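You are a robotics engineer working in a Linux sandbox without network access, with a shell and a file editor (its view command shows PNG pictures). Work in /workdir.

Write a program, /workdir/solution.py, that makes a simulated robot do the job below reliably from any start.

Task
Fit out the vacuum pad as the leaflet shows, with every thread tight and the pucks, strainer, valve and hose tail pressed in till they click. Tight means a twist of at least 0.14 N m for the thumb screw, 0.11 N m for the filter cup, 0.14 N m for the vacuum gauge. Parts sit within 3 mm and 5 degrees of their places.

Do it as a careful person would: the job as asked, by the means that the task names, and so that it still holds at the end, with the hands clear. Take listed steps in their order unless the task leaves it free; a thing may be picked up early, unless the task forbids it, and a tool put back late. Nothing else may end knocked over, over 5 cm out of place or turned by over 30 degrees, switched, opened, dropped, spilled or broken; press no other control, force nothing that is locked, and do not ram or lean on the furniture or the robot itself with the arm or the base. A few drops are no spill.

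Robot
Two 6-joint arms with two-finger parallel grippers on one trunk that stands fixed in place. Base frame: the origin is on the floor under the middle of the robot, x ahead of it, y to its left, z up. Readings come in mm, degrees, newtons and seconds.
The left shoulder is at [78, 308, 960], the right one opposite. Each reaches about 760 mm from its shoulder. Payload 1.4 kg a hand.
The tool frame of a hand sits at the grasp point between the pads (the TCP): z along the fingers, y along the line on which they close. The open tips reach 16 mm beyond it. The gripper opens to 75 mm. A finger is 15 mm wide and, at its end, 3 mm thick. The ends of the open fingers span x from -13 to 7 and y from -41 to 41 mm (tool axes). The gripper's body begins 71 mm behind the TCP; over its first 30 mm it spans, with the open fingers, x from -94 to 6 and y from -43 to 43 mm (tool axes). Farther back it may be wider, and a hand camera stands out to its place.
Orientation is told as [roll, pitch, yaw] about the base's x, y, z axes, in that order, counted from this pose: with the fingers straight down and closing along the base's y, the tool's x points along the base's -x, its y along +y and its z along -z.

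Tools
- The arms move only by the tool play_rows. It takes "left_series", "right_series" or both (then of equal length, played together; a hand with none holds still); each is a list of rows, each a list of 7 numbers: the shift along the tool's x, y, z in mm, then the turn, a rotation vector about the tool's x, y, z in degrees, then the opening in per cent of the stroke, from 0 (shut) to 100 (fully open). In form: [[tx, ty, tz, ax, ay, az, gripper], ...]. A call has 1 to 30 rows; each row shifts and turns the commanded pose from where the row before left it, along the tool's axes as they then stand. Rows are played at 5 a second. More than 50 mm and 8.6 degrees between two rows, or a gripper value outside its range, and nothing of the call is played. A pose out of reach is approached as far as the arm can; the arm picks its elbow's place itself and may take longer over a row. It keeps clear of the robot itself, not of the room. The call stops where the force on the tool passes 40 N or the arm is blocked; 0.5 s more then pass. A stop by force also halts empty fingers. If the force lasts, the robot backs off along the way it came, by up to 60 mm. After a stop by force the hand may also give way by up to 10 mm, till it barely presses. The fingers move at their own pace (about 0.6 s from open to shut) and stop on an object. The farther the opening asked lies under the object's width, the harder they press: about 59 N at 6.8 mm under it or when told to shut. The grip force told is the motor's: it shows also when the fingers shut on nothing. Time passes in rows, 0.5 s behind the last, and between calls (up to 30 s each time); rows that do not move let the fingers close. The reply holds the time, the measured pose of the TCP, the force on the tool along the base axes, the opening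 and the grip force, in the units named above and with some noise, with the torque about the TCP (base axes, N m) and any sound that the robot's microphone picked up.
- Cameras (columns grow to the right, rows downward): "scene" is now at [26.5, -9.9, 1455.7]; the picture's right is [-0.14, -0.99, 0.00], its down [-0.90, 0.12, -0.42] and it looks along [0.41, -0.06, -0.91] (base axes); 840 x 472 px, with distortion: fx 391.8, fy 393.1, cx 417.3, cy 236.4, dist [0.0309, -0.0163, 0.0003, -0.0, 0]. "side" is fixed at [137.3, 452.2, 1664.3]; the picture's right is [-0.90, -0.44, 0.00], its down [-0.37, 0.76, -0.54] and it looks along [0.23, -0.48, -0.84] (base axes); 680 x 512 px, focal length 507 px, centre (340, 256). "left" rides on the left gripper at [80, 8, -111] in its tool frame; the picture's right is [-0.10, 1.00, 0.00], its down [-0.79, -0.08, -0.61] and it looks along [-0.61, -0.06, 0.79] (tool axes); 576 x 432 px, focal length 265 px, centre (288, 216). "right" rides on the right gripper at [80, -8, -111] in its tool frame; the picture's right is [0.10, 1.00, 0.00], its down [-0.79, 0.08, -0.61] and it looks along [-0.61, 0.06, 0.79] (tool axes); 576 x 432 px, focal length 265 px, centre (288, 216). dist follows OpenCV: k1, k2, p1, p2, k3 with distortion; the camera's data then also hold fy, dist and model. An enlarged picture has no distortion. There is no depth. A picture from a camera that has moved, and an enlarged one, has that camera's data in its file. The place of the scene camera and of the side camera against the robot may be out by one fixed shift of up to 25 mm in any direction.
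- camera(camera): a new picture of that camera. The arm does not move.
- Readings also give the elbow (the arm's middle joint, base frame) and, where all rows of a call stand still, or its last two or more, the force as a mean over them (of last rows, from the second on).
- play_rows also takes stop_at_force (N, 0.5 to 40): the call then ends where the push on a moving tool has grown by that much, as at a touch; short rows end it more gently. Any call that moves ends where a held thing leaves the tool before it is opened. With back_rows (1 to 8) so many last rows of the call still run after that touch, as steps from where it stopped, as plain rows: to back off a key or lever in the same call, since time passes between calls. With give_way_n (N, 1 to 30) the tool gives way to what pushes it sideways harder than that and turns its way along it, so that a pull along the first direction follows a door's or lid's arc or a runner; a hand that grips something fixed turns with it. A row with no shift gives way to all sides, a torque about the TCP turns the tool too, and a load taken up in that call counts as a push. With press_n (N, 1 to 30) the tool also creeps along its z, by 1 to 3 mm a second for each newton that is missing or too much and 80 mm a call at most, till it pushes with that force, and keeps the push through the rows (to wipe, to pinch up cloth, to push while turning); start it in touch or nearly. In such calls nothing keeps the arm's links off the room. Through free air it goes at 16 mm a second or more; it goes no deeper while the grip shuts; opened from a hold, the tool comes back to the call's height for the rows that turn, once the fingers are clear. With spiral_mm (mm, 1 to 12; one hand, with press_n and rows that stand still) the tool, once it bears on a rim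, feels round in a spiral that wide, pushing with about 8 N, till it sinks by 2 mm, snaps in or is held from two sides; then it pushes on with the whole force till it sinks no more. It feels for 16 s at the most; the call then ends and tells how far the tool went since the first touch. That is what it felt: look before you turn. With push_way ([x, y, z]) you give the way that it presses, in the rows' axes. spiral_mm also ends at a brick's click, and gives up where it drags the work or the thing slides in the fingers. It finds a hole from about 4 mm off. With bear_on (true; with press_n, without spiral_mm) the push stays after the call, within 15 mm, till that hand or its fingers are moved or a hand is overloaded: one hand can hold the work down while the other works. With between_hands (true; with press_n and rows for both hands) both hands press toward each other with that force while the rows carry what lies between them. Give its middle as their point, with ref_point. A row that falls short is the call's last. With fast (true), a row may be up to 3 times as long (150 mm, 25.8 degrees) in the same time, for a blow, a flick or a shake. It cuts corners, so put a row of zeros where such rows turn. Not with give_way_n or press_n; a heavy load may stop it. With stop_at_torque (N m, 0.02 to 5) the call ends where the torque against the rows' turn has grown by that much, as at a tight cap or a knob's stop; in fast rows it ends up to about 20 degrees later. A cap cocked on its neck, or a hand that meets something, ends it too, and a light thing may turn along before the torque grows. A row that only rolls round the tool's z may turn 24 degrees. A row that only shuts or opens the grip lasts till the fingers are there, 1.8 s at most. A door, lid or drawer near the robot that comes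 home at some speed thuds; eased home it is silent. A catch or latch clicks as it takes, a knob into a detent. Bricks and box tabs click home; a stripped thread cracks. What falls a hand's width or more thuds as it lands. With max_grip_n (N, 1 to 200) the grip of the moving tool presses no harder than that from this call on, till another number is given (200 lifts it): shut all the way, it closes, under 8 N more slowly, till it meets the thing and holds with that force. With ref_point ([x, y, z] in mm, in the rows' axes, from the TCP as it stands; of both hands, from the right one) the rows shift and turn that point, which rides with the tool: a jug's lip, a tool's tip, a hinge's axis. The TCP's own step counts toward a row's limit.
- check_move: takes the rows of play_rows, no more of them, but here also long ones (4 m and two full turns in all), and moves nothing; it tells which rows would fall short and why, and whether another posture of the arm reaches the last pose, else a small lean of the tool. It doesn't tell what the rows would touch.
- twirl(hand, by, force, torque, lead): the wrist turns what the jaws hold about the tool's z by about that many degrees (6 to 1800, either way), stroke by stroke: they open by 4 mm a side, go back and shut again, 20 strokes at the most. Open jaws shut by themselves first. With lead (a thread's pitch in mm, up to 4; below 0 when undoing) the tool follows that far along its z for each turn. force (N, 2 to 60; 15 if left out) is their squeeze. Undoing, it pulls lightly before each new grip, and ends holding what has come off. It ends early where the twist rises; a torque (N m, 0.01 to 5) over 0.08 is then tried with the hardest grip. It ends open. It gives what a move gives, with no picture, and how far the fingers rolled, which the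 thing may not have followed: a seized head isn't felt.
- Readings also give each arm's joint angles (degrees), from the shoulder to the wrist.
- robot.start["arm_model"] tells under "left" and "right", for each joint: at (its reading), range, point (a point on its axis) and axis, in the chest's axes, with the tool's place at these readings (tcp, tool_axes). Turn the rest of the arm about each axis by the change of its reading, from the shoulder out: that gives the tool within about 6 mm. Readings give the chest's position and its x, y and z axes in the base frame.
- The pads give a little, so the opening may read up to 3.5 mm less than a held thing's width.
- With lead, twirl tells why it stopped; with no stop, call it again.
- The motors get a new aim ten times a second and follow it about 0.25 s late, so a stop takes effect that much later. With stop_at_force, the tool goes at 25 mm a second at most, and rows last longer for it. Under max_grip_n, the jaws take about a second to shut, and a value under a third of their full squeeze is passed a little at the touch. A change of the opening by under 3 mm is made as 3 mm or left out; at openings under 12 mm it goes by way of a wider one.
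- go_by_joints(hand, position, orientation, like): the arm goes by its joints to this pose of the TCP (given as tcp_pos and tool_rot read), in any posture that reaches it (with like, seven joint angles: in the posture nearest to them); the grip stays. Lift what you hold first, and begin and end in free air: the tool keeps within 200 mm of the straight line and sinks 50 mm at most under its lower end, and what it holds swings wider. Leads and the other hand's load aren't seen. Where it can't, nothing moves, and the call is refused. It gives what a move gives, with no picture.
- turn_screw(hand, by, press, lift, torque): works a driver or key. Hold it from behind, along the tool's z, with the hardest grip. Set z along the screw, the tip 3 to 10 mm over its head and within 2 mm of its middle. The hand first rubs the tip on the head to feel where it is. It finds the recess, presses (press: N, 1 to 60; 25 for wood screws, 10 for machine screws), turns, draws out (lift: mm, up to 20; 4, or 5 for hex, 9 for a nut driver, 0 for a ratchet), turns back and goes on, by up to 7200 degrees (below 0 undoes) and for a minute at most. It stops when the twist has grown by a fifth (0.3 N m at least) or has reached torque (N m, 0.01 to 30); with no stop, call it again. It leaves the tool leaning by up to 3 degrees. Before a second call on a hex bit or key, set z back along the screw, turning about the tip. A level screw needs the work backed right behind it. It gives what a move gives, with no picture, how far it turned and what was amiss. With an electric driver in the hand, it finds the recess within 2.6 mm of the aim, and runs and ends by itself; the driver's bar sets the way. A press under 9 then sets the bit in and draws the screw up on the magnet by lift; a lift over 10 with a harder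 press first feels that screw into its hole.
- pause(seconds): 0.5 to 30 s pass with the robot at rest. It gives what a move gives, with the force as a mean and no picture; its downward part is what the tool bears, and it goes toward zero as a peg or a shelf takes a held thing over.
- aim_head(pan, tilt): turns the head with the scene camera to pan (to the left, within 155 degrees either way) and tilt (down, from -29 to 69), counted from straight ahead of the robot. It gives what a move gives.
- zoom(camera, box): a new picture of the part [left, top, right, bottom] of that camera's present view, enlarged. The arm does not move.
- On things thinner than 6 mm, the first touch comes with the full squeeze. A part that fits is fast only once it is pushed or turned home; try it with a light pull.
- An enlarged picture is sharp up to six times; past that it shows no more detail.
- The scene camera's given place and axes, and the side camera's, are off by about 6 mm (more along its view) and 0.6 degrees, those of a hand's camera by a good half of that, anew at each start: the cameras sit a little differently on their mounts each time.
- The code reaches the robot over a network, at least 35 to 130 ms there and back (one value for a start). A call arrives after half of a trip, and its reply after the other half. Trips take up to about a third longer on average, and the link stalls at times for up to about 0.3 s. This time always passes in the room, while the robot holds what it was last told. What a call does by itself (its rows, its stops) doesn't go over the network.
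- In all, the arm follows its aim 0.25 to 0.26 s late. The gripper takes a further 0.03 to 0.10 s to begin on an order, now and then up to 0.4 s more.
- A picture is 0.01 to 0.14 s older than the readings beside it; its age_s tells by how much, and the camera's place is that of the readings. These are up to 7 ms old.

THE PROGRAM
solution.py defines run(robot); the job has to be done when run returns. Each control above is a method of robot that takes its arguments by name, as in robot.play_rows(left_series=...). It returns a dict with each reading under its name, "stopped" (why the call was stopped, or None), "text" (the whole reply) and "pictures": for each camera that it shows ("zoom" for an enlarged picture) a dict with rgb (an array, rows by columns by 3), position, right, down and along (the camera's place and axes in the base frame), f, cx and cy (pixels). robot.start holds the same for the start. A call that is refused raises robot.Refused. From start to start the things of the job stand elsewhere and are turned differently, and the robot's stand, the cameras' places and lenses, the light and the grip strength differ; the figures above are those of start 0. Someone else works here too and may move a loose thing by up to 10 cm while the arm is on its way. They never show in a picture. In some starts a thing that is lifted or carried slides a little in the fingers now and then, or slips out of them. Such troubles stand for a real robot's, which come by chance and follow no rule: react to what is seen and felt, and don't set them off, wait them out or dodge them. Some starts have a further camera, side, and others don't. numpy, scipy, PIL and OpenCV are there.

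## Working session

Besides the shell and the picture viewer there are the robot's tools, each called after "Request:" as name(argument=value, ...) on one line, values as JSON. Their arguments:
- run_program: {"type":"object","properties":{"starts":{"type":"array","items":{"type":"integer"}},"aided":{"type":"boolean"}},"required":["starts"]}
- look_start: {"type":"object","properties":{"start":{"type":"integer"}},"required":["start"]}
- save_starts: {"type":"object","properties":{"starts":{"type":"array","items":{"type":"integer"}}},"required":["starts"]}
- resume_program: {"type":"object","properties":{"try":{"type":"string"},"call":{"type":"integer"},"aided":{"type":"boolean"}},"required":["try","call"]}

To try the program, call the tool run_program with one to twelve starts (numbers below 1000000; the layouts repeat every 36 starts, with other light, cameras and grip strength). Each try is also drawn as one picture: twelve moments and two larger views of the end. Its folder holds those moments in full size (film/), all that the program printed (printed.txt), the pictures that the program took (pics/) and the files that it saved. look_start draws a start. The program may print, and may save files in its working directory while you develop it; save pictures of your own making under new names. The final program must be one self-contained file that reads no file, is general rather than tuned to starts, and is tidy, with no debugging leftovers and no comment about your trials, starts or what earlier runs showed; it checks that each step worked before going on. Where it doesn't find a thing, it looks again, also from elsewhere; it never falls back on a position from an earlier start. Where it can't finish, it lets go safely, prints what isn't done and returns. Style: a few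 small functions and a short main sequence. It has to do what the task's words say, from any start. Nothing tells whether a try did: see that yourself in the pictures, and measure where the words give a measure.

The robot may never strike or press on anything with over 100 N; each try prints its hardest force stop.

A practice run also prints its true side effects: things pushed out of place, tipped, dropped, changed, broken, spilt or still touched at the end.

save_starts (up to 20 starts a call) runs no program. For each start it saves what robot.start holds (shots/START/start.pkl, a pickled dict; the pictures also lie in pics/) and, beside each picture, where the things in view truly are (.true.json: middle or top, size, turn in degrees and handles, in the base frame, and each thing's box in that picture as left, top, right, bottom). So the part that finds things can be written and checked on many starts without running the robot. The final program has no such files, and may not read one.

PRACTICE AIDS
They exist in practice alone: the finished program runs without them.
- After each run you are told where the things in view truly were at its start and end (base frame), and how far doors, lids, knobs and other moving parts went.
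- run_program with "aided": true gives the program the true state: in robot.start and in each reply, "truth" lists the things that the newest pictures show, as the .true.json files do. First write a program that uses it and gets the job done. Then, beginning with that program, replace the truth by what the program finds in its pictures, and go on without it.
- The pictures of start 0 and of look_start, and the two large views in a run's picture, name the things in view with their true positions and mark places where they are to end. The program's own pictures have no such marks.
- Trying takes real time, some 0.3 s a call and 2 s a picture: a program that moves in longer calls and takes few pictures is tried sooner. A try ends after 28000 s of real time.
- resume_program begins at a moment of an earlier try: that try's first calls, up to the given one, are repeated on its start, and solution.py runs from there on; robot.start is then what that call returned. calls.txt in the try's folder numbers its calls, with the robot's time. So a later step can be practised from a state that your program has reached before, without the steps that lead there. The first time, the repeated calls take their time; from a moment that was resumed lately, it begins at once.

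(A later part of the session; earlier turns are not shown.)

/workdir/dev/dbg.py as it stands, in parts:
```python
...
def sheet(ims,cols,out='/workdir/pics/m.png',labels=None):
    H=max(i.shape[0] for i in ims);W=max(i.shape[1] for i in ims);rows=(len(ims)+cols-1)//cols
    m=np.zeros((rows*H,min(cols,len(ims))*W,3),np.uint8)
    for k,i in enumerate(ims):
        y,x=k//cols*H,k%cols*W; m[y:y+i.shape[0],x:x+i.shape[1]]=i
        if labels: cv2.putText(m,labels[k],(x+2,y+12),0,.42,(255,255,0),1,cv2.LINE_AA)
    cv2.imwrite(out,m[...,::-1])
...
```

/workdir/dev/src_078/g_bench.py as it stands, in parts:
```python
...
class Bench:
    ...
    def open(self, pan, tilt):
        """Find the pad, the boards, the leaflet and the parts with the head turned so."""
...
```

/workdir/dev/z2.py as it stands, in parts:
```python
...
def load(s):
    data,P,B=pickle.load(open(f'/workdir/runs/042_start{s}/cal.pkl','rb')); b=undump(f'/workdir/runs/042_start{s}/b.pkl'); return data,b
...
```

Request:
run_program(starts=[46,47,48,49])

```text
start 46: the program ran to its end; ended at 3238 s after 2339 calls; force stops 0; side effects: none; picture: runs/078_start46/film.png
truly, at the start (base frame, mm): vacuum pad middle [553.0, -81.0, 758.0], turned 176.0 degrees; long seal strip middle [560.0, 280.0, 764.0], turned -90.0 degrees; long seal strip middle [540.0, 318.0, 746.0], turned 88.0 degrees; short seal strip middle [560.0, 192.0, 764.0], turned -90.0 degrees; short seal strip middle [560.0, 148.0, 764.0], turned -90.0 degrees; wooden fence middle [560.0, 100.0, 770.0], turned 0.0 degrees; manifold block middle [581.0, -496.0, 776.0], turned 57.0 degrees; filter cartridge middle [573.0, -343.0, 770.0], turned -116.0 degrees; thumb screw middle [420.0, -400.0, 767.0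], turned -90.0 degrees; thumb screw middle [418.0, -508.0, 748.0], turned -175.0 degrees; bronze strainer middle [421.0, -216.0, 748.0], turned -49.0 degrees; support puck middle [498.0, 355.0, 748.0], turned 132.0 degrees; support puck middle [416.0, 351.0, 748.0], turned -141.0 degrees; support puck middle [379.0, 195.0, 750.0], turned 109.0 degrees; support puck middle [354.0, 87.0, 748.0], turned 156.0 degrees; filter cup middle [557.0, -292.0, 778.0], turned 10.0 degrees
truly, at the end (base frame, mm): vacuum pad middle [537.0, -79.0, 758.0], turned 172.0 degrees; long seal strip middle [646.0, -80.0, 779.0], turned -8.0 degrees; long seal strip middle [527.0, -63.0, 779.0], turned -8.0 degrees; short seal strip middle [575.0, -146.0, 779.0], turned -98.0 degrees; short seal strip middle [597.0, 2.0, 779.0], turned -98.0 degrees; wooden fence middle [570.0, -185.0, 772.0], turned -8.0 degrees; manifold block middle [478.0, -57.0, 780.0], turned 172.0 degrees; filter cartridge middle [482.0, -29.0, 802.0], turned -69.0 degrees; thumb screw middle [437.0, -91.0, 775.0], turned 53.0 degrees; thumb screw middle [449.0, -12.0, 775.0], turned 147.0 degrees; bronze strainer middle [587.0, -72.0, 777.0], turned 118.0 degrees; support puck middle [608.0, -113.0, 777.0], turned 123.0 degrees; support puck middle [554.0, -106.0, 777.0], turned -135.0 degrees; support puck middle [619.0, -38.0, 777.0], turned 154.0 degrees; support puck middle [565.0, -31.0, 777.0], turned -57.0 degrees; filter cup middle [483.0, -29.0, 804.0], turned 24.0 degrees
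Trying again, as the strainer had to be shoved
Trying again, as the strainer had to be shoved
Trying again, as stopped in row 4 (left hand): the held thing left the tool; the commanded pose is now the measured one
Trying again, as the strainer had to be shoved
Trying again, as the strainer had to be shoved
Trying again, as the fence does not find its hole
Trying again, as the fingers missed the fence
Trying again, as the hose tail had to be shoved

start 47: the program ran to its end; ended at 2080 s after 1634 calls; force stops 0; side effects: none; picture: runs/078_start47/film.png
truly, at the start (base frame, mm): vacuum pad middle [485.0, -3.0, 758.0], turned -90.0 degrees; long seal strip middle [510.0, 380.0, 764.0], turned -90.0 degrees; long seal strip middle [510.0, 336.0, 764.0], turned -90.0 degrees; short seal strip middle [510.0, 292.0, 764.0], turned -90.0 degrees; short seal strip middle [510.0, 248.0, 764.0], turned -90.0 degrees; wooden fence middle [510.0, 200.0, 770.0], turned 0.0 degrees; manifold block middle [568.0, -330.0, 778.0], turned -156.0 degrees; filter cartridge middle [435.0, -251.0, 770.0], turned 63.0 degrees; thumb screw middle [370.0, -300.0, 767.0], turned -90.0 degrees; thumb screw middle [325.0, -366.0, 748.0], turned -128.0 degrees; bronze strainer middle [370.0, -245.0, 758.0], turned -90.0 degrees; support puck middle [313.0, 373.0, 748.0], turned 84.0 degrees; support puck middle [376.0, 448.0, 748.0], turned 168.0 degrees; support puck middle [370.0, 265.0, 757.0], turned -90.0 degrees; support puck middle [406.0, 167.0, 747.0], turned 173.0 degrees; filter cup middle [522.0, -190.0, 778.0], turned -90.0 degrees
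truly, at the end (base frame, mm): vacuum pad middle [482.0, -4.0, 758.0], turned -94.0 degrees; long seal strip middle [467.0, -15.0, 779.0], turned -94.0 degrees; long seal strip middle [476.0, 105.0, 779.0], turned -94.0 degrees; short seal strip middle [546.0, 41.0, 779.0], turned 176.0 degrees; short seal strip middle [397.0, 51.0, 779.0], turned 176.0 degrees; wooden fence middle [585.0, 37.0, 772.0], turned -94.0 degrees; manifold block middle [463.0, -64.0, 780.0], turned -95.0 degrees; filter cartridge middle [435.0, -61.0, 802.0], turned -106.0 degrees; thumb screw middle [501.0, -102.0, 775.0], turned 63.0 degrees; thumb screw middle [421.0, -96.0, 775.0], turned 95.0 degrees; bronze strainer middle [472.0, 45.0, 777.0], turned -34.0 degrees; support puck middle [432.0, 21.0, 777.0], turned 75.0 degrees; support puck middle [512.0, 69.0, 777.0], turned 119.0 degrees; support puck middle [508.0, 16.0, 777.0], turned 71.0 degrees; support puck middle [436.0, 75.0, 777.0], turned 29.0 degrees; filter cup middle [436.0, -61.0, 804.0], turned -53.0 degrees
Trying again, as the fingers missed the long strip

start 48: the program ran to its end; ended at 3350 s after 2491 calls; force stops 0; side effects: none; picture: runs/078_start48/film.png
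truly, at the start (base frame, mm): vacuum pad middle [430.0, -40.0, 758.0], turned -90.0 degrees; long seal strip middle [460.0, 330.0, 764.0], turned -90.0 degrees; long seal strip middle [460.0, 286.0, 764.0], turned -90.0 degrees; short seal strip middle [302.0, 142.0, 764.0], turned 66.0 degrees; short seal strip middle [460.0, 198.0, 764.0], turned -90.0 degrees; wooden fence middle [460.0, 150.0, 770.0], turned 0.0 degrees; manifold block middle [530.0, -406.0, 778.0], turned -140.0 degrees; filter cartridge middle [418.0, -240.0, 770.0], turned -90.0 degrees; thumb screw middle [320.0, -350.0, 767.0], turned -90.0 degrees; thumb screw middle [337.0, -447.0, 748.0], turned -36.0 degrees; bronze strainer middle [320.0, -295.0, 758.0], turned -90.0 degrees; support puck middle [286.0, 405.0, 748.0], turned -176.0 degrees; support puck middle [320.0, 265.0, 757.0], turned -90.0 degrees; support puck middle [320.0, 215.0, 757.0], turned -90.0 degrees; support puck middle [424.0, 366.0, 748.0], turned -61.0 degrees; filter cup middle [472.0, -240.0, 778.0], turned -90.0 degrees
truly, at the end (base frame, mm): vacuum pad middle [394.0, -40.0, 758.0], turned -90.0 degrees; long seal strip middle [380.0, -52.0, 779.0], turned -90.0 degrees; long seal strip middle [415.0, 119.0, 746.0], turned 163.0 degrees; short seal strip middle [351.0, -281.0, 764.0], turned 45.0 degrees; short seal strip middle [455.0, 8.0, 779.0], turned 180.0 degrees; wooden fence middle [494.0, 7.0, 772.0], turned -91.0 degrees; manifold block middle [379.0, -102.0, 780.0], turned -90.0 degrees; filter cartridge middle [352.0, -101.0, 802.0], turned 134.0 degrees; thumb screw middle [420.0, -138.0, 775.0], turned 141.0 degrees; thumb screw middle [340.0, -137.0, 775.0], turned 88.0 degrees; bronze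 strainer middle [380.0, 8.0, 777.0], turned -150.0 degrees; support puck middle [419.0, 34.0, 777.0], turned -177.0 degrees; support puck middle [342.0, -19.0, 777.0], turned -45.0 degrees; support puck middle [343.0, 35.0, 777.0], turned 0.0 degrees; support puck middle [418.0, -20.0, 777.0], turned -91.0 degrees; filter cup middle [351.0, -101.0, 804.0], turned -152.0 degrees
Trying again, as the screw had to be shoved
Trying again, as the screw had to be shoved
Trying again, as the fingers missed the short strip
Trying again, as the long strip had to be shoved
Trying again, as the long strip had to be shoved
Trying again, as the long strip had to be shoved
Trying again, as the long strip is not where it was
Trying again, as the long strip had to be shoved
Trying again, as the long strip had to be shoved
Trying again, as the long strip had to be shoved
Trying again, as the long strip had to be shoved
Trying again, as the long strip had to be shoved
Trying again, as the long strip had to be shoved
Trying again, as the long strip had to be shoved
Trying again, as the long strip had to be shoved
Trying again, as the long strip had to be shoved
Trying again, as the long strip had to be shoved
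Trying again, as the long strip had to be shoved
Not done, because the long strip had to be shoved: long strip, short strip

start 49: the program ran to its end; ended at 3367 s after 2342 calls; force stops 0; side effects: none; picture: runs/078_start49/film.png
truly, at the start (base frame, mm): vacuum pad middle [406.0, -88.0, 758.0], turned -85.0 degrees; long seal strip middle [507.0, 323.0, 746.0], turned 162.0 degrees; long seal strip middle [410.0, 236.0, 764.0], turned -90.0 degrees; short seal strip middle [294.0, 192.0, 764.0], turned 163.0 degrees; short seal strip middle [410.0, 148.0, 764.0], turned -90.0 degrees; wooden fence middle [410.0, 100.0, 770.0], turned 0.0 degrees; manifold block middle [420.0, -492.0, 778.0], turned -22.0 degrees; filter cartridge middle [385.0, -337.0, 770.0], turned 129.0 degrees; thumb screw middle [270.0, -400.0, 767.0], turned -90.0 degrees; thumb screw middle [291.0, -545.0, 748.0], turned -114.0 degrees; bronze strainer middle [270.0, -345.0, 758.0], turned -90.0 degrees; support puck middle [319.0, 357.0, 748.0], turned 2.0 degrees; support puck middle [365.0, 349.0, 748.0], turned 126.0 degrees; support puck middle [227.0, 248.0, 748.0], turned 62.0 degrees; support puck middle [270.0, 115.0, 757.0], turned -90.0 degrees; filter cup middle [368.0, -268.0, 778.0], turned -5.0 degrees
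truly, at the end (base frame, mm): vacuum pad middle [356.0, -88.0, 758.0], turned -85.0 degrees; long seal strip middle [366.0, -122.0, 779.0], turned 95.0 degrees; long seal strip middle [334.0, 18.0, 779.0], turned -85.0 degrees; short seal strip middle [263.0, -49.0, 779.0], turned -175.0 degrees; short seal strip middle [413.0, -35.0, 779.0], turned -175.0 degrees; wooden fence middle [452.0, -32.0, 772.0], turned -85.0 degrees; manifold block middle [348.0, -151.0, 780.0], turned -85.0 degrees; filter cartridge middle [320.0, -153.0, 802.0], turned 14.0 degrees; thumb screw middle [391.0, -183.0, 775.0], turned -4.0 degrees; thumb screw middle [311.0, -189.0, 775.0], turned 88.0 degrees; bronze strainer middle [338.0, -42.0, 777.0], turned -115.0 degrees; support puck middle [374.0, -11.0, 777.0], turned 7.0 degrees; support puck middle [379.0, -65.0, 777.0], turned 135.0 degrees; support puck middle [303.0, -72.0, 777.0], turned -118.0 degrees; support puck middle [298.0, -18.0, 777.0], turned 35.0 degrees; filter cup middle [320.0, -152.0, 804.0], turned 60.0 degrees
Trying again, as the puck is not where it was
Trying again, as the puck had to be shoved
Trying again, as the long strip is not where it was
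Trying again, as the long strip is not where it was
Trying again, as the long strip is not where it was
Trying again, as the long strip is not where it was
Trying again, as the long strip is not where it was
Trying again, as the fingers missed the long strip
Trying again, as the long strip is not where it was
Trying again, as there is no way to take the long strip
Trying again, as the long strip is not where it was
Trying again, as the long strip had to be shoved
Trying again, as the long strip is not where it was
Trying again, as the fingers missed the long strip
Trying again, as the long strip had to be shoved
Trying again, as there is no way to take the long strip
Trying again, as the long strip is not where it was
Trying again, as the long strip had to be shoved
Not done, because the long strip had to be shoved: long strip
```

```bash
cd /workdir; for s in 46 47 48 49; do ls runs/078_start$s/pics | wc -l; done; head -5 runs/078_start48/calls.txt; cat dev/looks.py; cat dev/endpics.py; cat runs/078_start48/printed.txt | head -40
```

```text
700
476
1106
1042
1 1.8 s go_by_joints
2 2.8 s go_by_joints
3 4.0 s aim_head
4 4.1 s camera
5 4.2 s zoom
"""hand close-ups that are followed by a survey (= trouble): looks.py dir"""
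import sys,glob,os,json,numpy as np
d=sys.argv[1]; fs=sorted(glob.glob(d+'/pics/*_zoom.json'),key=lambda f:int(os.path.basename(f).split('_')[0]))
J=[json.load(open(f)) for f in fs]
head=[j['position'][2]>1350 for j in J]
out=[]
for k in range(1,len(J)):
    if head[k] and not head[k-1]: out.append((os.path.basename(fs[k-1])[:-10],os.path.basename(fs[k])[:-10]))
print(out)
"""montage of hand close-ups of some tries, counted from the end: endpics.py 7,8,11 dir..."""
import sys,glob,os,cv2,numpy as np
ks=[int(k) for k in sys.argv[1].split(',')]; n=len(ks); rows=[]
for d in sys.argv[2:]:
    fs=sorted(glob.glob(d+'/pics/*_zoom.png'),key=lambda f:int(os.path.basename(f).split('_')[0]))
    ims=[cv2.resize(cv2.imread(fs[-k]),(1600//n,1200//n),interpolation=cv2.INTER_AREA) for k in ks]
    cv2.putText(ims[0],os.path.basename(d),(4,16),0,0.5,(0,255,255),1)
    rows.append(np.hstack(ims))
cv2.imwrite('pics/m.png',np.vstack(rows))
Trying again, as the screw had to be shoved
Trying again, as the screw had to be shoved
Trying again, as the fingers missed the short strip
Trying again, as the long strip had to be shoved
Trying again, as the long strip had to be shoved
Trying again, as the long strip had to be shoved
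Trying again, as the long strip is not where it was
Trying again, as the long strip had to be shoved
Trying again, as the long strip had to be shoved
Trying again, as the long strip had to be shoved
Trying again, as the long strip had to be shoved
Trying again, as the long strip had to be shoved
Trying again, as the long strip had to be shoved
Trying again, as the long strip had to be shoved
Trying again, as the long strip had to be shoved
Trying again, as the long strip had to be shoved
Trying again, as the long strip had to be shoved
Trying again, as the long strip had to be shoved
Not done, because the long strip had to be shoved: long strip, short strip
```

View /workdir/runs/078_start48/film.png

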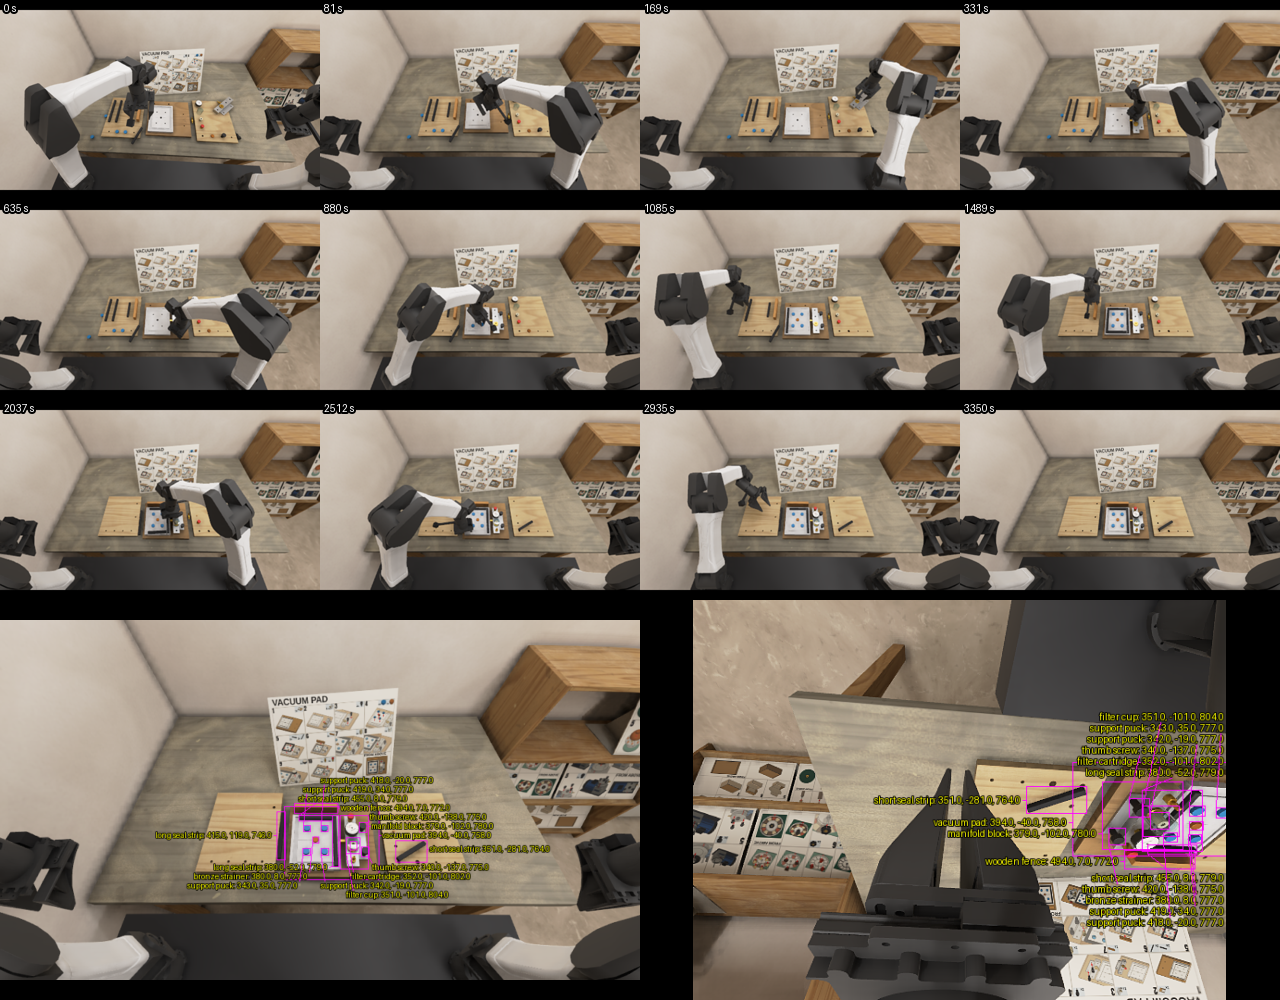

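View /workdir/runs/078_start49/film.png

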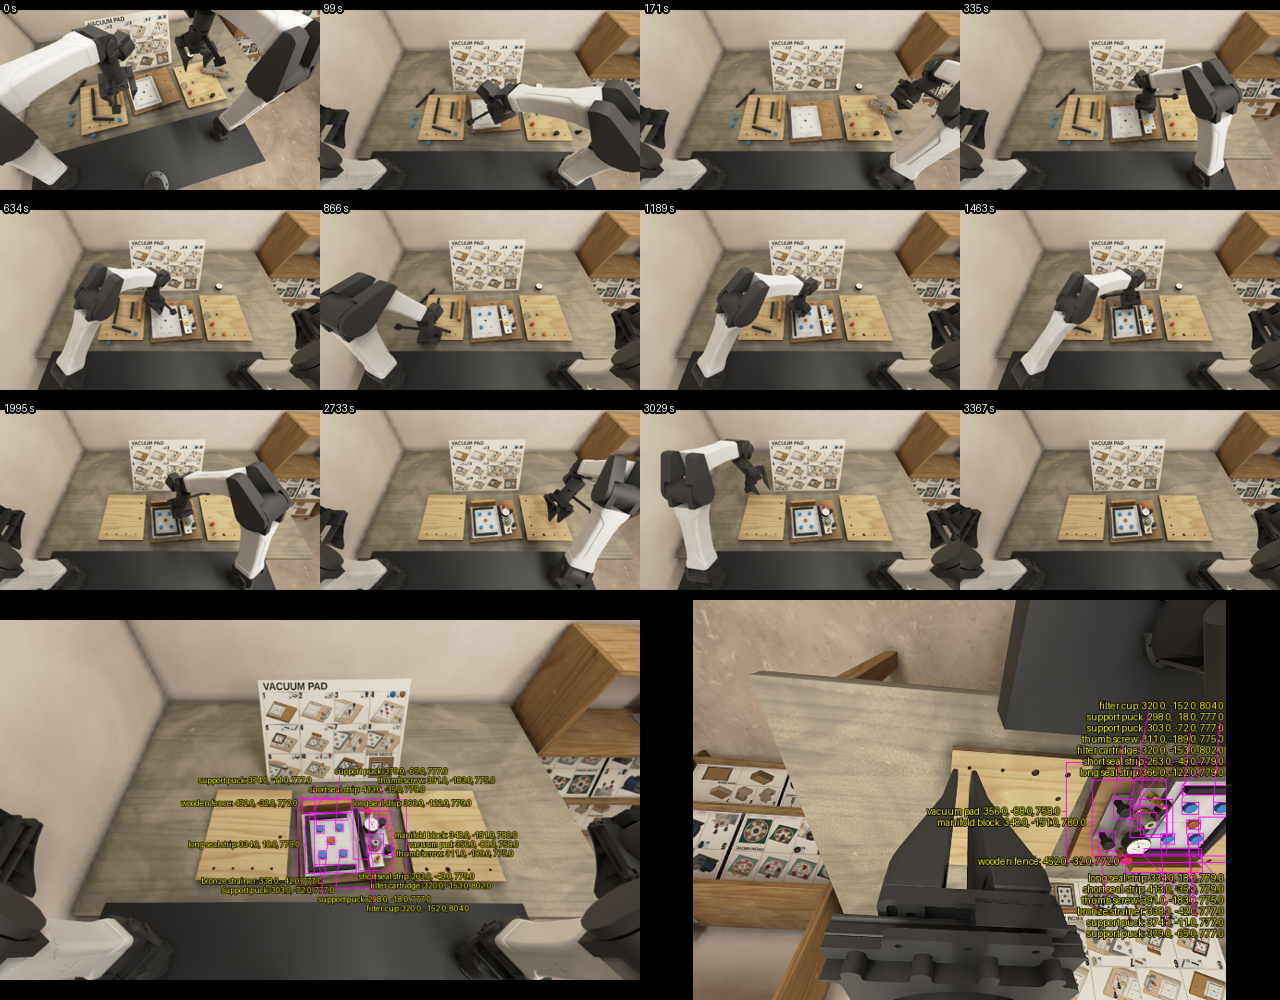

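```bash
cd /workdir; python3 dev/looks.py runs/078_start48; python3 dev/looks.py runs/078_start49; sed -n 284,484p src/h_skills.py
```

```text
[('109', '123'), ('331', '356'), ('371', '393'), ('1813', '1820'), ('1838', '1851'), ('1894', '1911'), ('1926', '1943'), ('1958', '1976'), ('1991', '1998'), ('2045', '2063'), ('2078', '2097'), ('2144', '2162'), ('2177', '2196'), ('2243', '2260'), ('2276', '2293'), ('2340', '2359'), ('2374', '2392'), ('2439', '2458'), ('2473', '2490'), ('2538', '2557')]
[('103', '117'), ('469', '477'), ('664', '690'), ('1746', '1753'), ('1768', '1775'), ('1830', '1837'), ('1849', '1856'), ('1901', '1908'), ('1920', '1927'), ('1980', '1997'), ('2009', '2016'), ('2061', '2068'), ('2083', '2090'), ('2135', '2154'), ('2166', '2173'), ('2228', '2241'), ('2253', '2270'), ('2315', '2322'), ('2334', '2341'), ('2388', '2408')]


def lay_in(bench, hand, seat):
    """Dip a corner of the strip into the groove, slide it against an end and a side, and lay it flat."""
    tool_at, offset = arrive(bench, hand, seat, pose(20 * Z))
    axes, place = seat.pose(bench)[:3, :3], seat.pose(bench)[:3, 3]
    short, slope = (4, 3) if seat.kind == "long strip" else (5.5, 9)

    def stance(ways, x, y, z, roll=0, pitch=0):
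        corner = SHAPES[seat.kind].corners.max(0) * ways * [1, 1, -1]
        return tool_at(pose([x, y, z] * ways) @ about(corner, turn(Y, ways[0] * pitch) @ turn(X, -ways[1] * roll)))

    def freedom(ways):
        tool, points = stance(ways, -short, -3, 1.5, 16, slope), hand_skin(hand.width)
        return min(hand.reach(tool)[1], 5, 1.5 * bench.relief().room(tool[None], points[points[:, 2] < -5])[0])

    def ease_to(push, *where):
        hand.line(stance(ways, *where), 1.5, 2, push=axes @ (push * ways * [1, 1, -1]), rest=2)
        note("  lay", where, np.append(offset()[:3] * ways, offset()[3:]), hand.reading("ft_force"))  # DEBUG
        return offset()[:3] * ways

    ways = np.where(np.array([(tool_at(np.eye(4))[:3, 3] - place) @ axes[:, 0], (arm_base(hand.side) - place) @ axes[:, 1], 1]) < 0, -1, 1)
    for attempt in range(4):
        ways = max(ways, ways * [1, -1, 1], key=freedom)
        note("  ways", ways, freedom(ways), freedom(ways * [1, -1, 1]))  # DEBUG
        hand.settle(stance(ways, 0, 0, 19))
        take_aim(bench, hand, seat)
        hand.line(stance(ways, -short, -3, 19, 16, slope), 6, rest=0)
        hand.settle(stance(ways, -short, -3, 7, 16, slope))
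        if ease_to((0, 0, 1), -short, -3, 1.5, 16, slope)[2] < 12 + 0.7 * slope and ease_to((2, 0, 1), 0.5, -3, 1.5, 16, slope)[0] < 5:
            ease_to((1.5, 0, 2), 0.5, -3, 1.5, 16)
            ease_to((0.5, 1.5, 2), 0.5, 0.5, 0.5, 16)
            ease_to((0, 1.5, 2.5), 0.5, 0.5, 0)
            for x, y in (-1, 0), (0, -1), (1, 0), (0, 1):
                ease_to((1.5 * x, 1.5 * y, 3), x, y, 0)
            if ease_to((0, 0, 4), 0, 0, 0)[2] < 2 + 0.5 * attempt:
                return seat.kind == "short strip" and leave_play(bench, hand, seat)
        hand.line(pose(18 * Z) @ hand.pose(), 5)
        ways[0] *= -1
    raise Trouble(f"the {seat.kind} does not go into the groove")


def leave_play(bench, hand, seat):
    """Slide the held strip against its neighbours at both ends, then bed it midway, where it bears on neither."""
    start, along = hand.pose(), seat.pose(bench)[:3, 0]
    middle = carry(inv(start), seat.pose(bench)[:3, 3])

    def slide(distance, push):
        hand.line(pose(distance * along + 2.5 * Z) @ start, 1.5, push=push * along, rest=2)
        if not push:
            hand.line(pose(distance * along) @ start, 1, push=-2 * Z, rest=2)
        take_aim(bench, hand, seat)
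        note("  play", distance, push, carry(inv(seat.pose(bench)) @ hand.pose(), middle), (hand.pose() - start)[:3, 3] @ seat.pose(bench)[:3, :3])  # DEBUG
        return carry(inv(seat.pose(bench)) @ hand.pose(), middle)[0]

    reached = [slide(-2.5, -2), slide(2.5, 2)]
    aim = np.mean(reached)
    for _ in range(6):
        reached.append(slide(aim, 0))
        off = reached[-1] - (min(reached) + max(reached)) / 2
        if abs(off) < 0.6:
            break
        aim -= 0.8 * off


def adopt(bench, seat, thing):
    """Count a loose part as standing on the seat."""
    bench.loose.remove(thing)
    bench.fitted.append(thing)
    seat.thing = thing


def unseat(bench, seat, reason):
    """Count the part on a seat as loose again, to be put anew."""
    bench.fitted.remove(seat.thing)
    bench.loose.append(seat.thing)
    seat.thing, seat.done, seat.redo = None, False, True
    raise Misfit(f"the {seat.kind} {reason}")


# how a rolled strip jams in the groove
WEDGED = pose([[0, -1.4, 1.7], [0, 1.4, 1.7], [0, -1.3, 3], [0, 1.3, 3], [0, 0, 2.3]]) @ turn(X, [21, -21, 33, -33, 45])


def seen_on_seat(view, kind, place, others):
    """A part as a view shows it on its seat, in which it may stand too high or askew."""
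    if kind in ROUND:
        return locate(view, kind, place @ pose(np.outer(np.arange(0, 13, 2), Z)), 0.5, others, (0.4, 0.4, 4, 1.5, 1.5, 1))
    seen = locate(view, kind, place @ pose(np.outer([0, 5, 10] if kind == "fence" else [0], Z)), 3, others, (2, 1.5), 1)
    rolled = locate(view, kind, place @ WEDGED, 3, others, (2, 1.5), 2) if "strip" in kind else seen
    return rolled if rolled.quality > seen.quality + 0.05 else seen


def behold(bench, hand, seat):
    """Look whether the part stands on its seat, first from where the hand is, if any; returns how far it is off (mm, degrees)."""
    thing, kind = seat.thing, seat.kind
    for again in False, True:
        if again or not hand or angle_between(carry(hand.pose(), hand.mount[:3, 3]) - thing.middle(), Z) > 50:
            hand = hand or bench.nearest_hand(thing.middle())
            bench.visit(hand, thing.middle(), thing.shape.radius)
        view = bench.sight_work(hand, seat.host, thing.middle(), max(70, thing.shape.radius + 20))
        seen = seen_on_seat(view, kind, seat.pose(bench), bench.around(hand, thing))
        off = gap(seat.pose(bench), seen.T)
        note("measure", kind, seen.quality, off)  # DEBUG
        shot("measure", view, [seen], others=bench.around(hand, thing), crop=(thing.middle(), thing.shape.radius + 20))  # DEBUG
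        if seen.quality > (0.5 if "strip" in kind else 0.44) and norm(off[:2]) < 4.5 and off[2] < seat.ready:
            thing.T, thing.quality = seen.T, seen.quality
            return off if abs(off[3]) < 15 else unseat(bench, seat, "is wedged")
    bench.upset = kind not in ROUND
    unseat(bench, seat, "is not on its seat")


def fingertip(bench, points, relief, slant=30):
    """The best hand and tool poses to have the shut fingertips at these points, in one attitude; or None."""
    leans = turn(np.array(list(itertools.product(range(-slant, slant + 1, 10), repeat=2))) @ [X, Y])
    attitude = (leans[:, None] @ SPINS).reshape(-1, 4, 4) @ pose(axes=DOWN)
    tips = carry(attitude, np.array([[6, 3, 16], [6, -3, 16], [-6, 3, 16], [-6, -3, 16]]))
    weights = np.exp(-tips[..., 2:] + tips[..., 2:].min(1, keepdims=True))
    lowest = (tips * weights).sum(1) / weights.sum(1) * [1, 1, 0] + tips[..., 2:].min(1) * Z
    tools = pose(np.array(points)[:, None] - lowest) @ attitude
    costs = np.array([sum(tool_costs(hand, pose(2 * Z) @ row, [0], relief) for row in tools) for hand in bench.hands])
    costs += 6 * np.array([[hand.parked] for hand in bench.hands]) + bench.random.uniform(0, 0.5, costs.shape)
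    which, best = np.unravel_index(costs.argmin(), costs.shape)
    if not np.isfinite(costs.min()):
        raise Trouble("no way to get the fingertips there")
    return bench.hands[which], tools[:, best]


def poke(bench, seat, spots, force):
    """Press on spots (in the seat's frame), up to the force or to a click; returns by how much each lies higher."""
    place, before = seat.pose(bench), bench.pad.T
    relief = Relief(bench.things(seat.thing) + [Thing(seat.kind, place)], bench.table)
    hand, tools = fingertip(bench, carry(place, np.array(spots)), relief)
    bench.use(hand)
    hand.travel(pose(35 * Z) @ tools[0], bench.relief(), 0)
    take_aim(bench, hand, seat)
    rise, rises = np.clip(gap(seat.pose(bench), seat.thing.T)[2], 0, 12), []

    def press(push):
        hand.follow([pose((hand.pose() - tool)[2, 3] * Z) @ tool], -push * Z, rest=2)
        note("  poke", push, hand.reading("ft_force"), hand.pose()[:3, 3] - tool[:3, 3])  # DEBUG

    for tool in bench.pad.T @ inv(before) @ tools:
        hand.line(pose((rise + 22) * Z) @ tool, rest=0)
        hand.settle(pose((rise + 6) * Z) @ tool)
        hand.line(pose((rise - 3) * Z) @ tool, 1.5)
        for push in np.linspace(0, force, int(force / 4) + 1)[1:]:
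            if not bench.link.clicked:
                press(push)
        press(4)
        rises.append((hand.pose() - tool)[2, 3])
        hand.line(pose((rise + 22) * Z) @ tool, rest=0)
    hand.line(pose(35 * Z) @ tool)
    hand.grip(50)
    note("stands", seat.kind, np.array(rises))  # DEBUG
    return np.array(rises)


def top_spots(seat):
    """Where to press on a part: its middle, or both ends of a long one."""
    length, _, top = seat.thing.shape.corners.max(0)
    return [(0, 0, top)] if seat.kind in ROUND else [(length - 15, 0, top), (15 - length, 0, top)]


def rest_home(bench, seat):
    off = gap(seat.pose(bench), seat.thing.T)
    if norm(off[:3]) > 2.6 or norm(off[3:]) > 3:
        unseat(bench, seat, "does not lie right")


def click_home(bench, seat):
    for _ in range(3):
        if not bench.link.clicked:
            poke(bench, seat, top_spots(seat), 33)
    if not bench.link.clicked:
        unseat(bench, seat, "does not click home")


def press_home(bench, seat):
    for _ in range(2):
        if abs(poke(bench, seat, top_spots(seat), 20)).max() < 3.2:
            return
    unseat(bench, seat, "does not go down")


def bed_home(bench, seat):
    """Press on both ends of a strip, and tell their heights against the plate beside it."""
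    for _ in range(2):
        first, plate, last = poke(bench, seat, np.insert(top_spots(seat), 1, (0, -20, -1.5), 0), 8)
        if min(first, last) - plate < -5:
            bench.upset = True
            unseat(bench, seat, "is not on its seat")
        if max(first, last) - plate < 2.6:
            return
    unseat(bench, seat, "does not go down")


SLIP_GRIP = {"screw": 45, "gauge": 24, "cup": 24}  # newtons, at which the fingers slip before the thread suffers
TIGHT = 0.24  # N m, as read with the wrist's friction in it
```

```bash
cd /workdir; cat > dev/sheet.py <<'E'
"""contact sheet of hand close-ups (and optionally head zooms) between two calls: sheet.py dir from to [cols] [head]"""
import sys,glob,os,json,cv2,numpy as np
d,a,z=sys.argv[1],int(sys.argv[2]),int(sys.argv[3]); n=int(sys.argv[4]) if len(sys.argv)>4 else 5; head=len(sys.argv)>5
T={int(l.split()[0]):l.split()[1] for l in open(d+'/calls.txt')}
num=lambda f:int(os.path.basename(f).split('_')[0])
fs=[f for f in sorted(glob.glob(d+'/pics/*_zoom.png'),key=num) if a<=num(f)<=z and (json.load(open(f[:-3]+'json'))['position'][2]>1350)==head]
w=1600//n; ims=[]
for f in fs:
    im=cv2.resize(cv2.imread(f),(w,w*3//4),interpolation=cv2.INTER_AREA); cv2.putText(im,'%d %ss'%(num(f),T.get(num(f),'')),(4,16),0,0.5,(0,255,255),2); ims.append(im)
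ims+=[ims[0]*0]*(-len(ims)%n)
cv2.imwrite('pics/m.png',np.vstack([np.hstack(ims[k:k+n]) for k in range(0,len(ims),n)])); print(len(fs))
E
awk '$1>=1600 && $1<=1830' runs/078_start48/calls.txt | awk '{print $1":"$2":"substr($4,1,4)}' | tr '\n' ' '; python3 dev/sheet.py runs/078_start48 1600 1815 5
```

```text
1600:2126.2:play 1601:2127.4:play 1602:2128.6:play 1603:2129.8:play 1604:2131.1:play 1605:2132.3:play 1606:2133.3:play 1607:2134.6:play 1608:2137.1:play 1609:2137.9:go_b 1610:2138.0:zoom 1611:2141.8:play 1612:2142.7:go_b 1613:2142.8:zoom 1614:2144.1:play 1615:2144.9:play 1616:2146.3:play 1617:2147.4:play 1618:2148.6:play 1619:2150.1:play 1620:2150.2:zoom 1621:2153.7:play 1622:2154.5:go_b 1623:2155.6:play 1624:2155.7:zoom 1625:2159.7:play 1626:2159.9:zoom 1627:2164.3:play 1628:2166.6:play 1629:2167.8:play 1630:2168.9:play 1631:2169.9:play 1632:2170.7:play 1633:2171.8:play 1634:2172.8:play 1635:2174.0:play 1636:2174.1:zoom 1637:2178.0:play 1638:2178.8:go_b 1639:2178.9:zoom 1640:2182.0:play 1641:2182.8:play 1642:2184.2:play 1643:2186.5:play 1644:2187.7:play 1645:2189.0:play 1646:2190.2:play 1647:2191.4:play 1648:2192.7:play 1649:2194.1:play 1650:2194.9:play 1651:2196.0:play 1652:2197.2:play 1653:2200.4:play 1654:2201.2:go_b 1655:2203.9:play 1656:2204.7:go_b 1657:2204.8:zoom 1658:2205.0:zoom 1659:2207.7:play 1660:2208.5:go_b 1661:2208.6:zoom 1662:2208.8:zoom 1663:2213.0:play 1664:2213.8:go_b 1665:2216.9:play 1666:2217.7:go_b 1667:2217.8:zoom 1668:2218.0:zoom 1669:2222.6:play 1670:2223.4:go_b 1671:2226.5:play 1672:2227.3:go_b 1673:2227.4:zoom 1674:2227.5:zoom 1675:2230.4:play 1676:2231.3:go_b 1677:2231.4:zoom 1678:2231.5:zoom 1679:2234.6:play 1680:2235.4:go_b 1681:2235.5:zoom 1682:2237.4:play 1683:2238.2:play 1684:2239.8:play 1685:2242.1:play 1686:2243.3:play 1687:2244.6:play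 1688:2245.8:play 1689:2246.6:play 1690:2247.6:play 1691:2248.6:play 1692:2250.0:play 1693:2252.2:play 1694:2253.5:play 1695:2254.7:play 1696:2255.9:play 1697:2256.8:play 1698:2257.8:play 1699:2258.7:play 1700:2260.3:play 1701:2262.3:play 1702:2263.6:play 1703:2264.8:play 1704:2266.0:play 1705:2266.9:play 1706:2267.9:play 1707:2268.9:play 1708:2270.8:play 1709:2271.7:go_b 1710:2271.8:zoom 1711:2273.6:play 1712:2274.4:play 1713:2276.0:play 1714:2278.2:play 1715:2279.5:play 1716:2280.7:play 1717:2281.9:play 1718:2282.8:play 1719:2283.9:play 1720:2284.8:play 1721:2286.4:play 1722:2287.2:play 1723:2288.7:play 1724:2290.9:play 1725:2292.1:play 1726:2293.4:play 1727:2294.6:play 1728:2295.6:play 1729:2296.7:play 1730:2297.5:play 1731:2299.2:play 1732:2301.4:play 1733:2302.6:play 1734:2303.8:play 1735:2305.1:play 1736:2305.9:play 1737:2306.9:play 1738:2308.2:play 1739:2309.7:play 1740:2310.5:go_b 1741:2310.7:zoom 1742:2310.8:zoom 1743:2312.8:play 1744:2313.8:play 1745:2314.8:play 1746:2316.0:play 1747:2319.3:play 1748:2320.2:go_b 1749:2320.4:zoom 1750:2320.6:zoom 1751:2320.7:zoom 1752:2320.8:zoom 1753:2321.0:zoom 1754:2321.1:zoom 1755:2321.3:zoom 1756:2321.4:zoom 1757:2321.5:zoom 1758:2321.7:zoom 1759:2321.8:zoom 1760:2321.9:zoom 1761:2322.1:zoom 1762:2340.0:play 1763:2340.8:go_b 1764:2341.0:zoom 1765:2349.1:play 1766:2349.9:go_b 1767:2350.1:zoom 1768:2351.4:play 1769:2352.3:play 1770:2353.9:play 1771:2354.9:play 1772:2355.9:play 1773:2357.2:play 1774:2358.0:play 1775:2359.1:play 1776:2360.1:play 1777:2361.3:play 1778:2365.2:play 1779:2366.1:go_b 1780:2366.3:zoom 1781:2366.5:zoom 1782:2366.6:zoom 1783:2366.7:zoom 1784:2366.9:zoom 1785:2367.0:zoom 1786:2367.1:zoom 1787:2367.3:zoom 1788:2367.4:zoom 1789:2367.6:zoom 1790:2367.7:zoom 1791:2367.8:zoom 1792:2368.0:zoom 1793:2386.0:play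 1794:2386.8:go_b 1795:2386.9:zoom 1796:2395.9:play 1797:2396.7:go_b 1798:2396.8:zoom 1799:2398.2:play 1800:2399.1:play 1801:2400.7:play 1802:2401.7:play 1803:2403.0:play 1804:2404.4:play 1805:2404.5:zoom 1806:2408.4:play 1807:2409.2:go_b 1808:2410.4:play 1809:2411.3:play 1810:2412.7:play 1811:2413.5:play 1812:2415.0:play 1813:2416.6:play 1814:2417.5:play 1815:2418.6:play 1816:2419.6:play 1817:2420.8:play 1818:2423.8:play 1819:2424.7:go_b 1820:2427.3:play 1821:2428.1:go_b 1822:2428.3:zoom 1823:2433.8:play 1824:2434.7:go_b 1825:2435.9:play 1826:2436.7:play 1827:2438.2:play 1828:2439.4:play 1829:2440.8:play 1830:2442.5:play 32
```

View /workdir/pics/m.png

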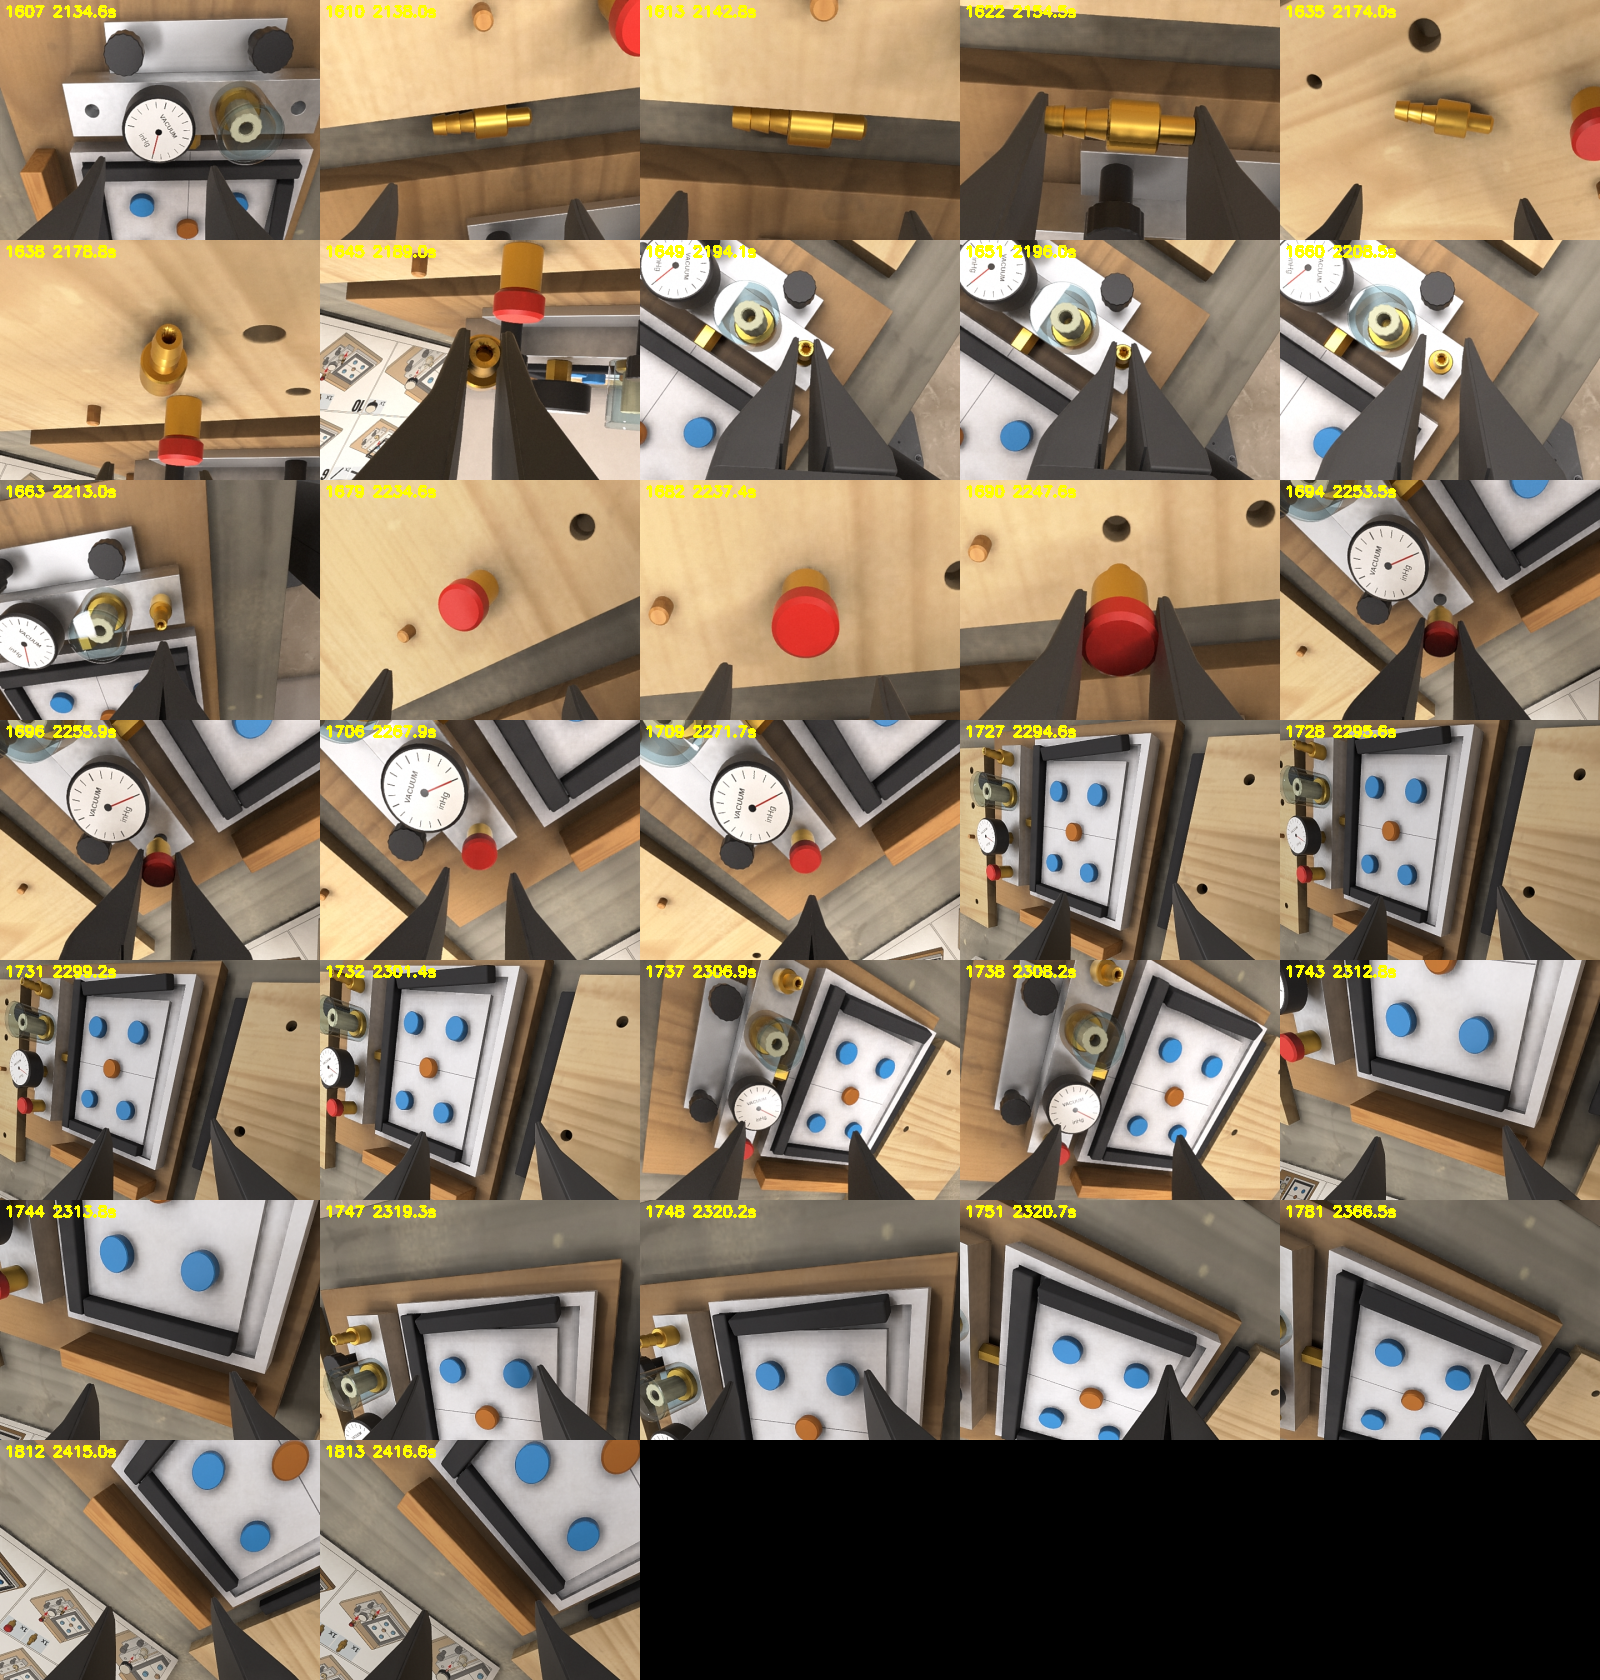

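```bash
cd /workdir; python3 dev/sheet.py runs/078_start48 1270 1610 7
```

```text
26
```

View /workdir/pics/m.png

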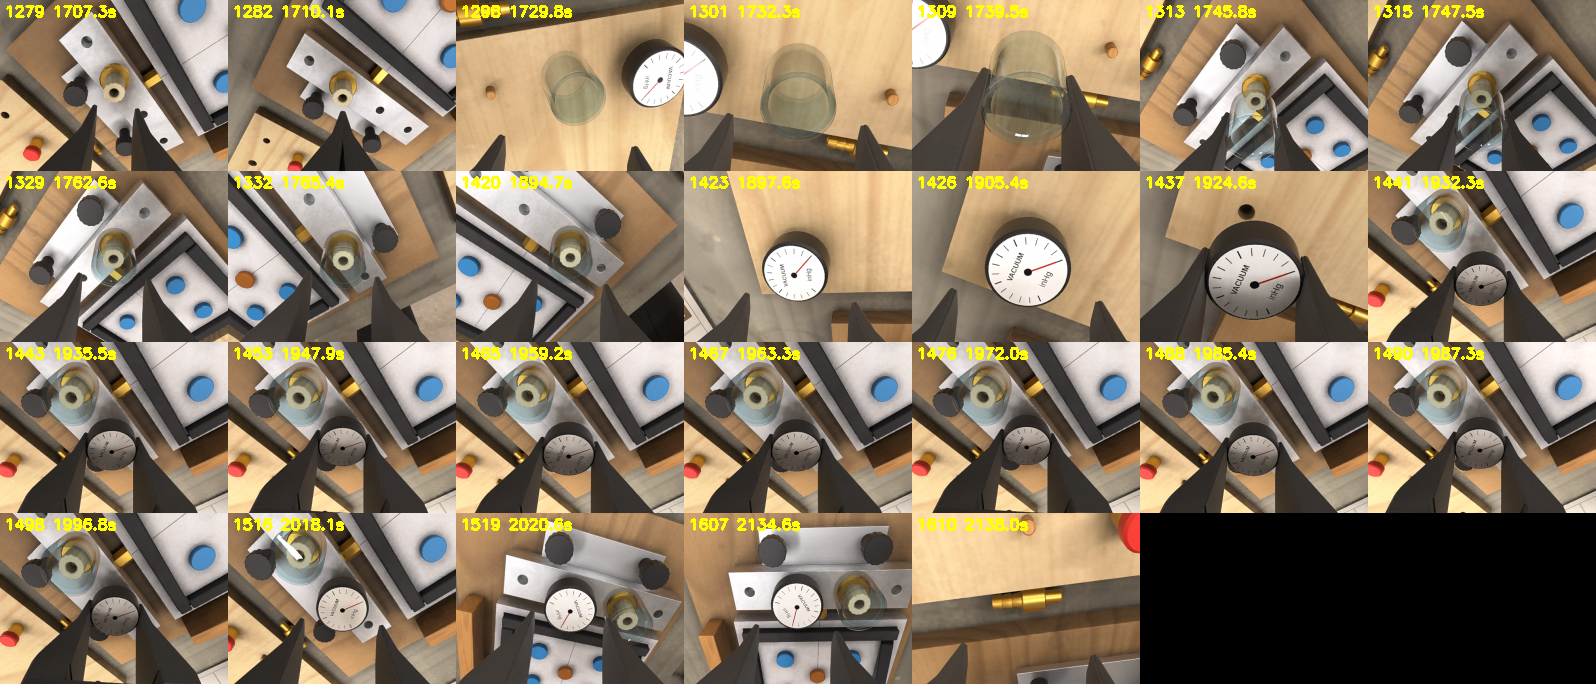

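```bash
cd /workdir; ls runs/078_start48/pics | sed 's/^[0-9]*_//' | sort | uniq -c; ls runs/078_start48/film; python3 dev/sheet.py runs/078_start48 1130 1282 6
```

```text
     12 left.json
     12 left.png
     12 right.json
     12 right.png
      2 scene.json
      2 scene.png
      1 side.json
      1 side.png
    526 zoom.json
    526 zoom.png
00_0s.png
01_81s.png
02_169s.png
03_331s.png
04_635s.png
05_880s.png
06_1085s.png
07_1489s.png
08_2037s.png
09_2512s.png
10_2935s.png
11_3350s.png
24
```

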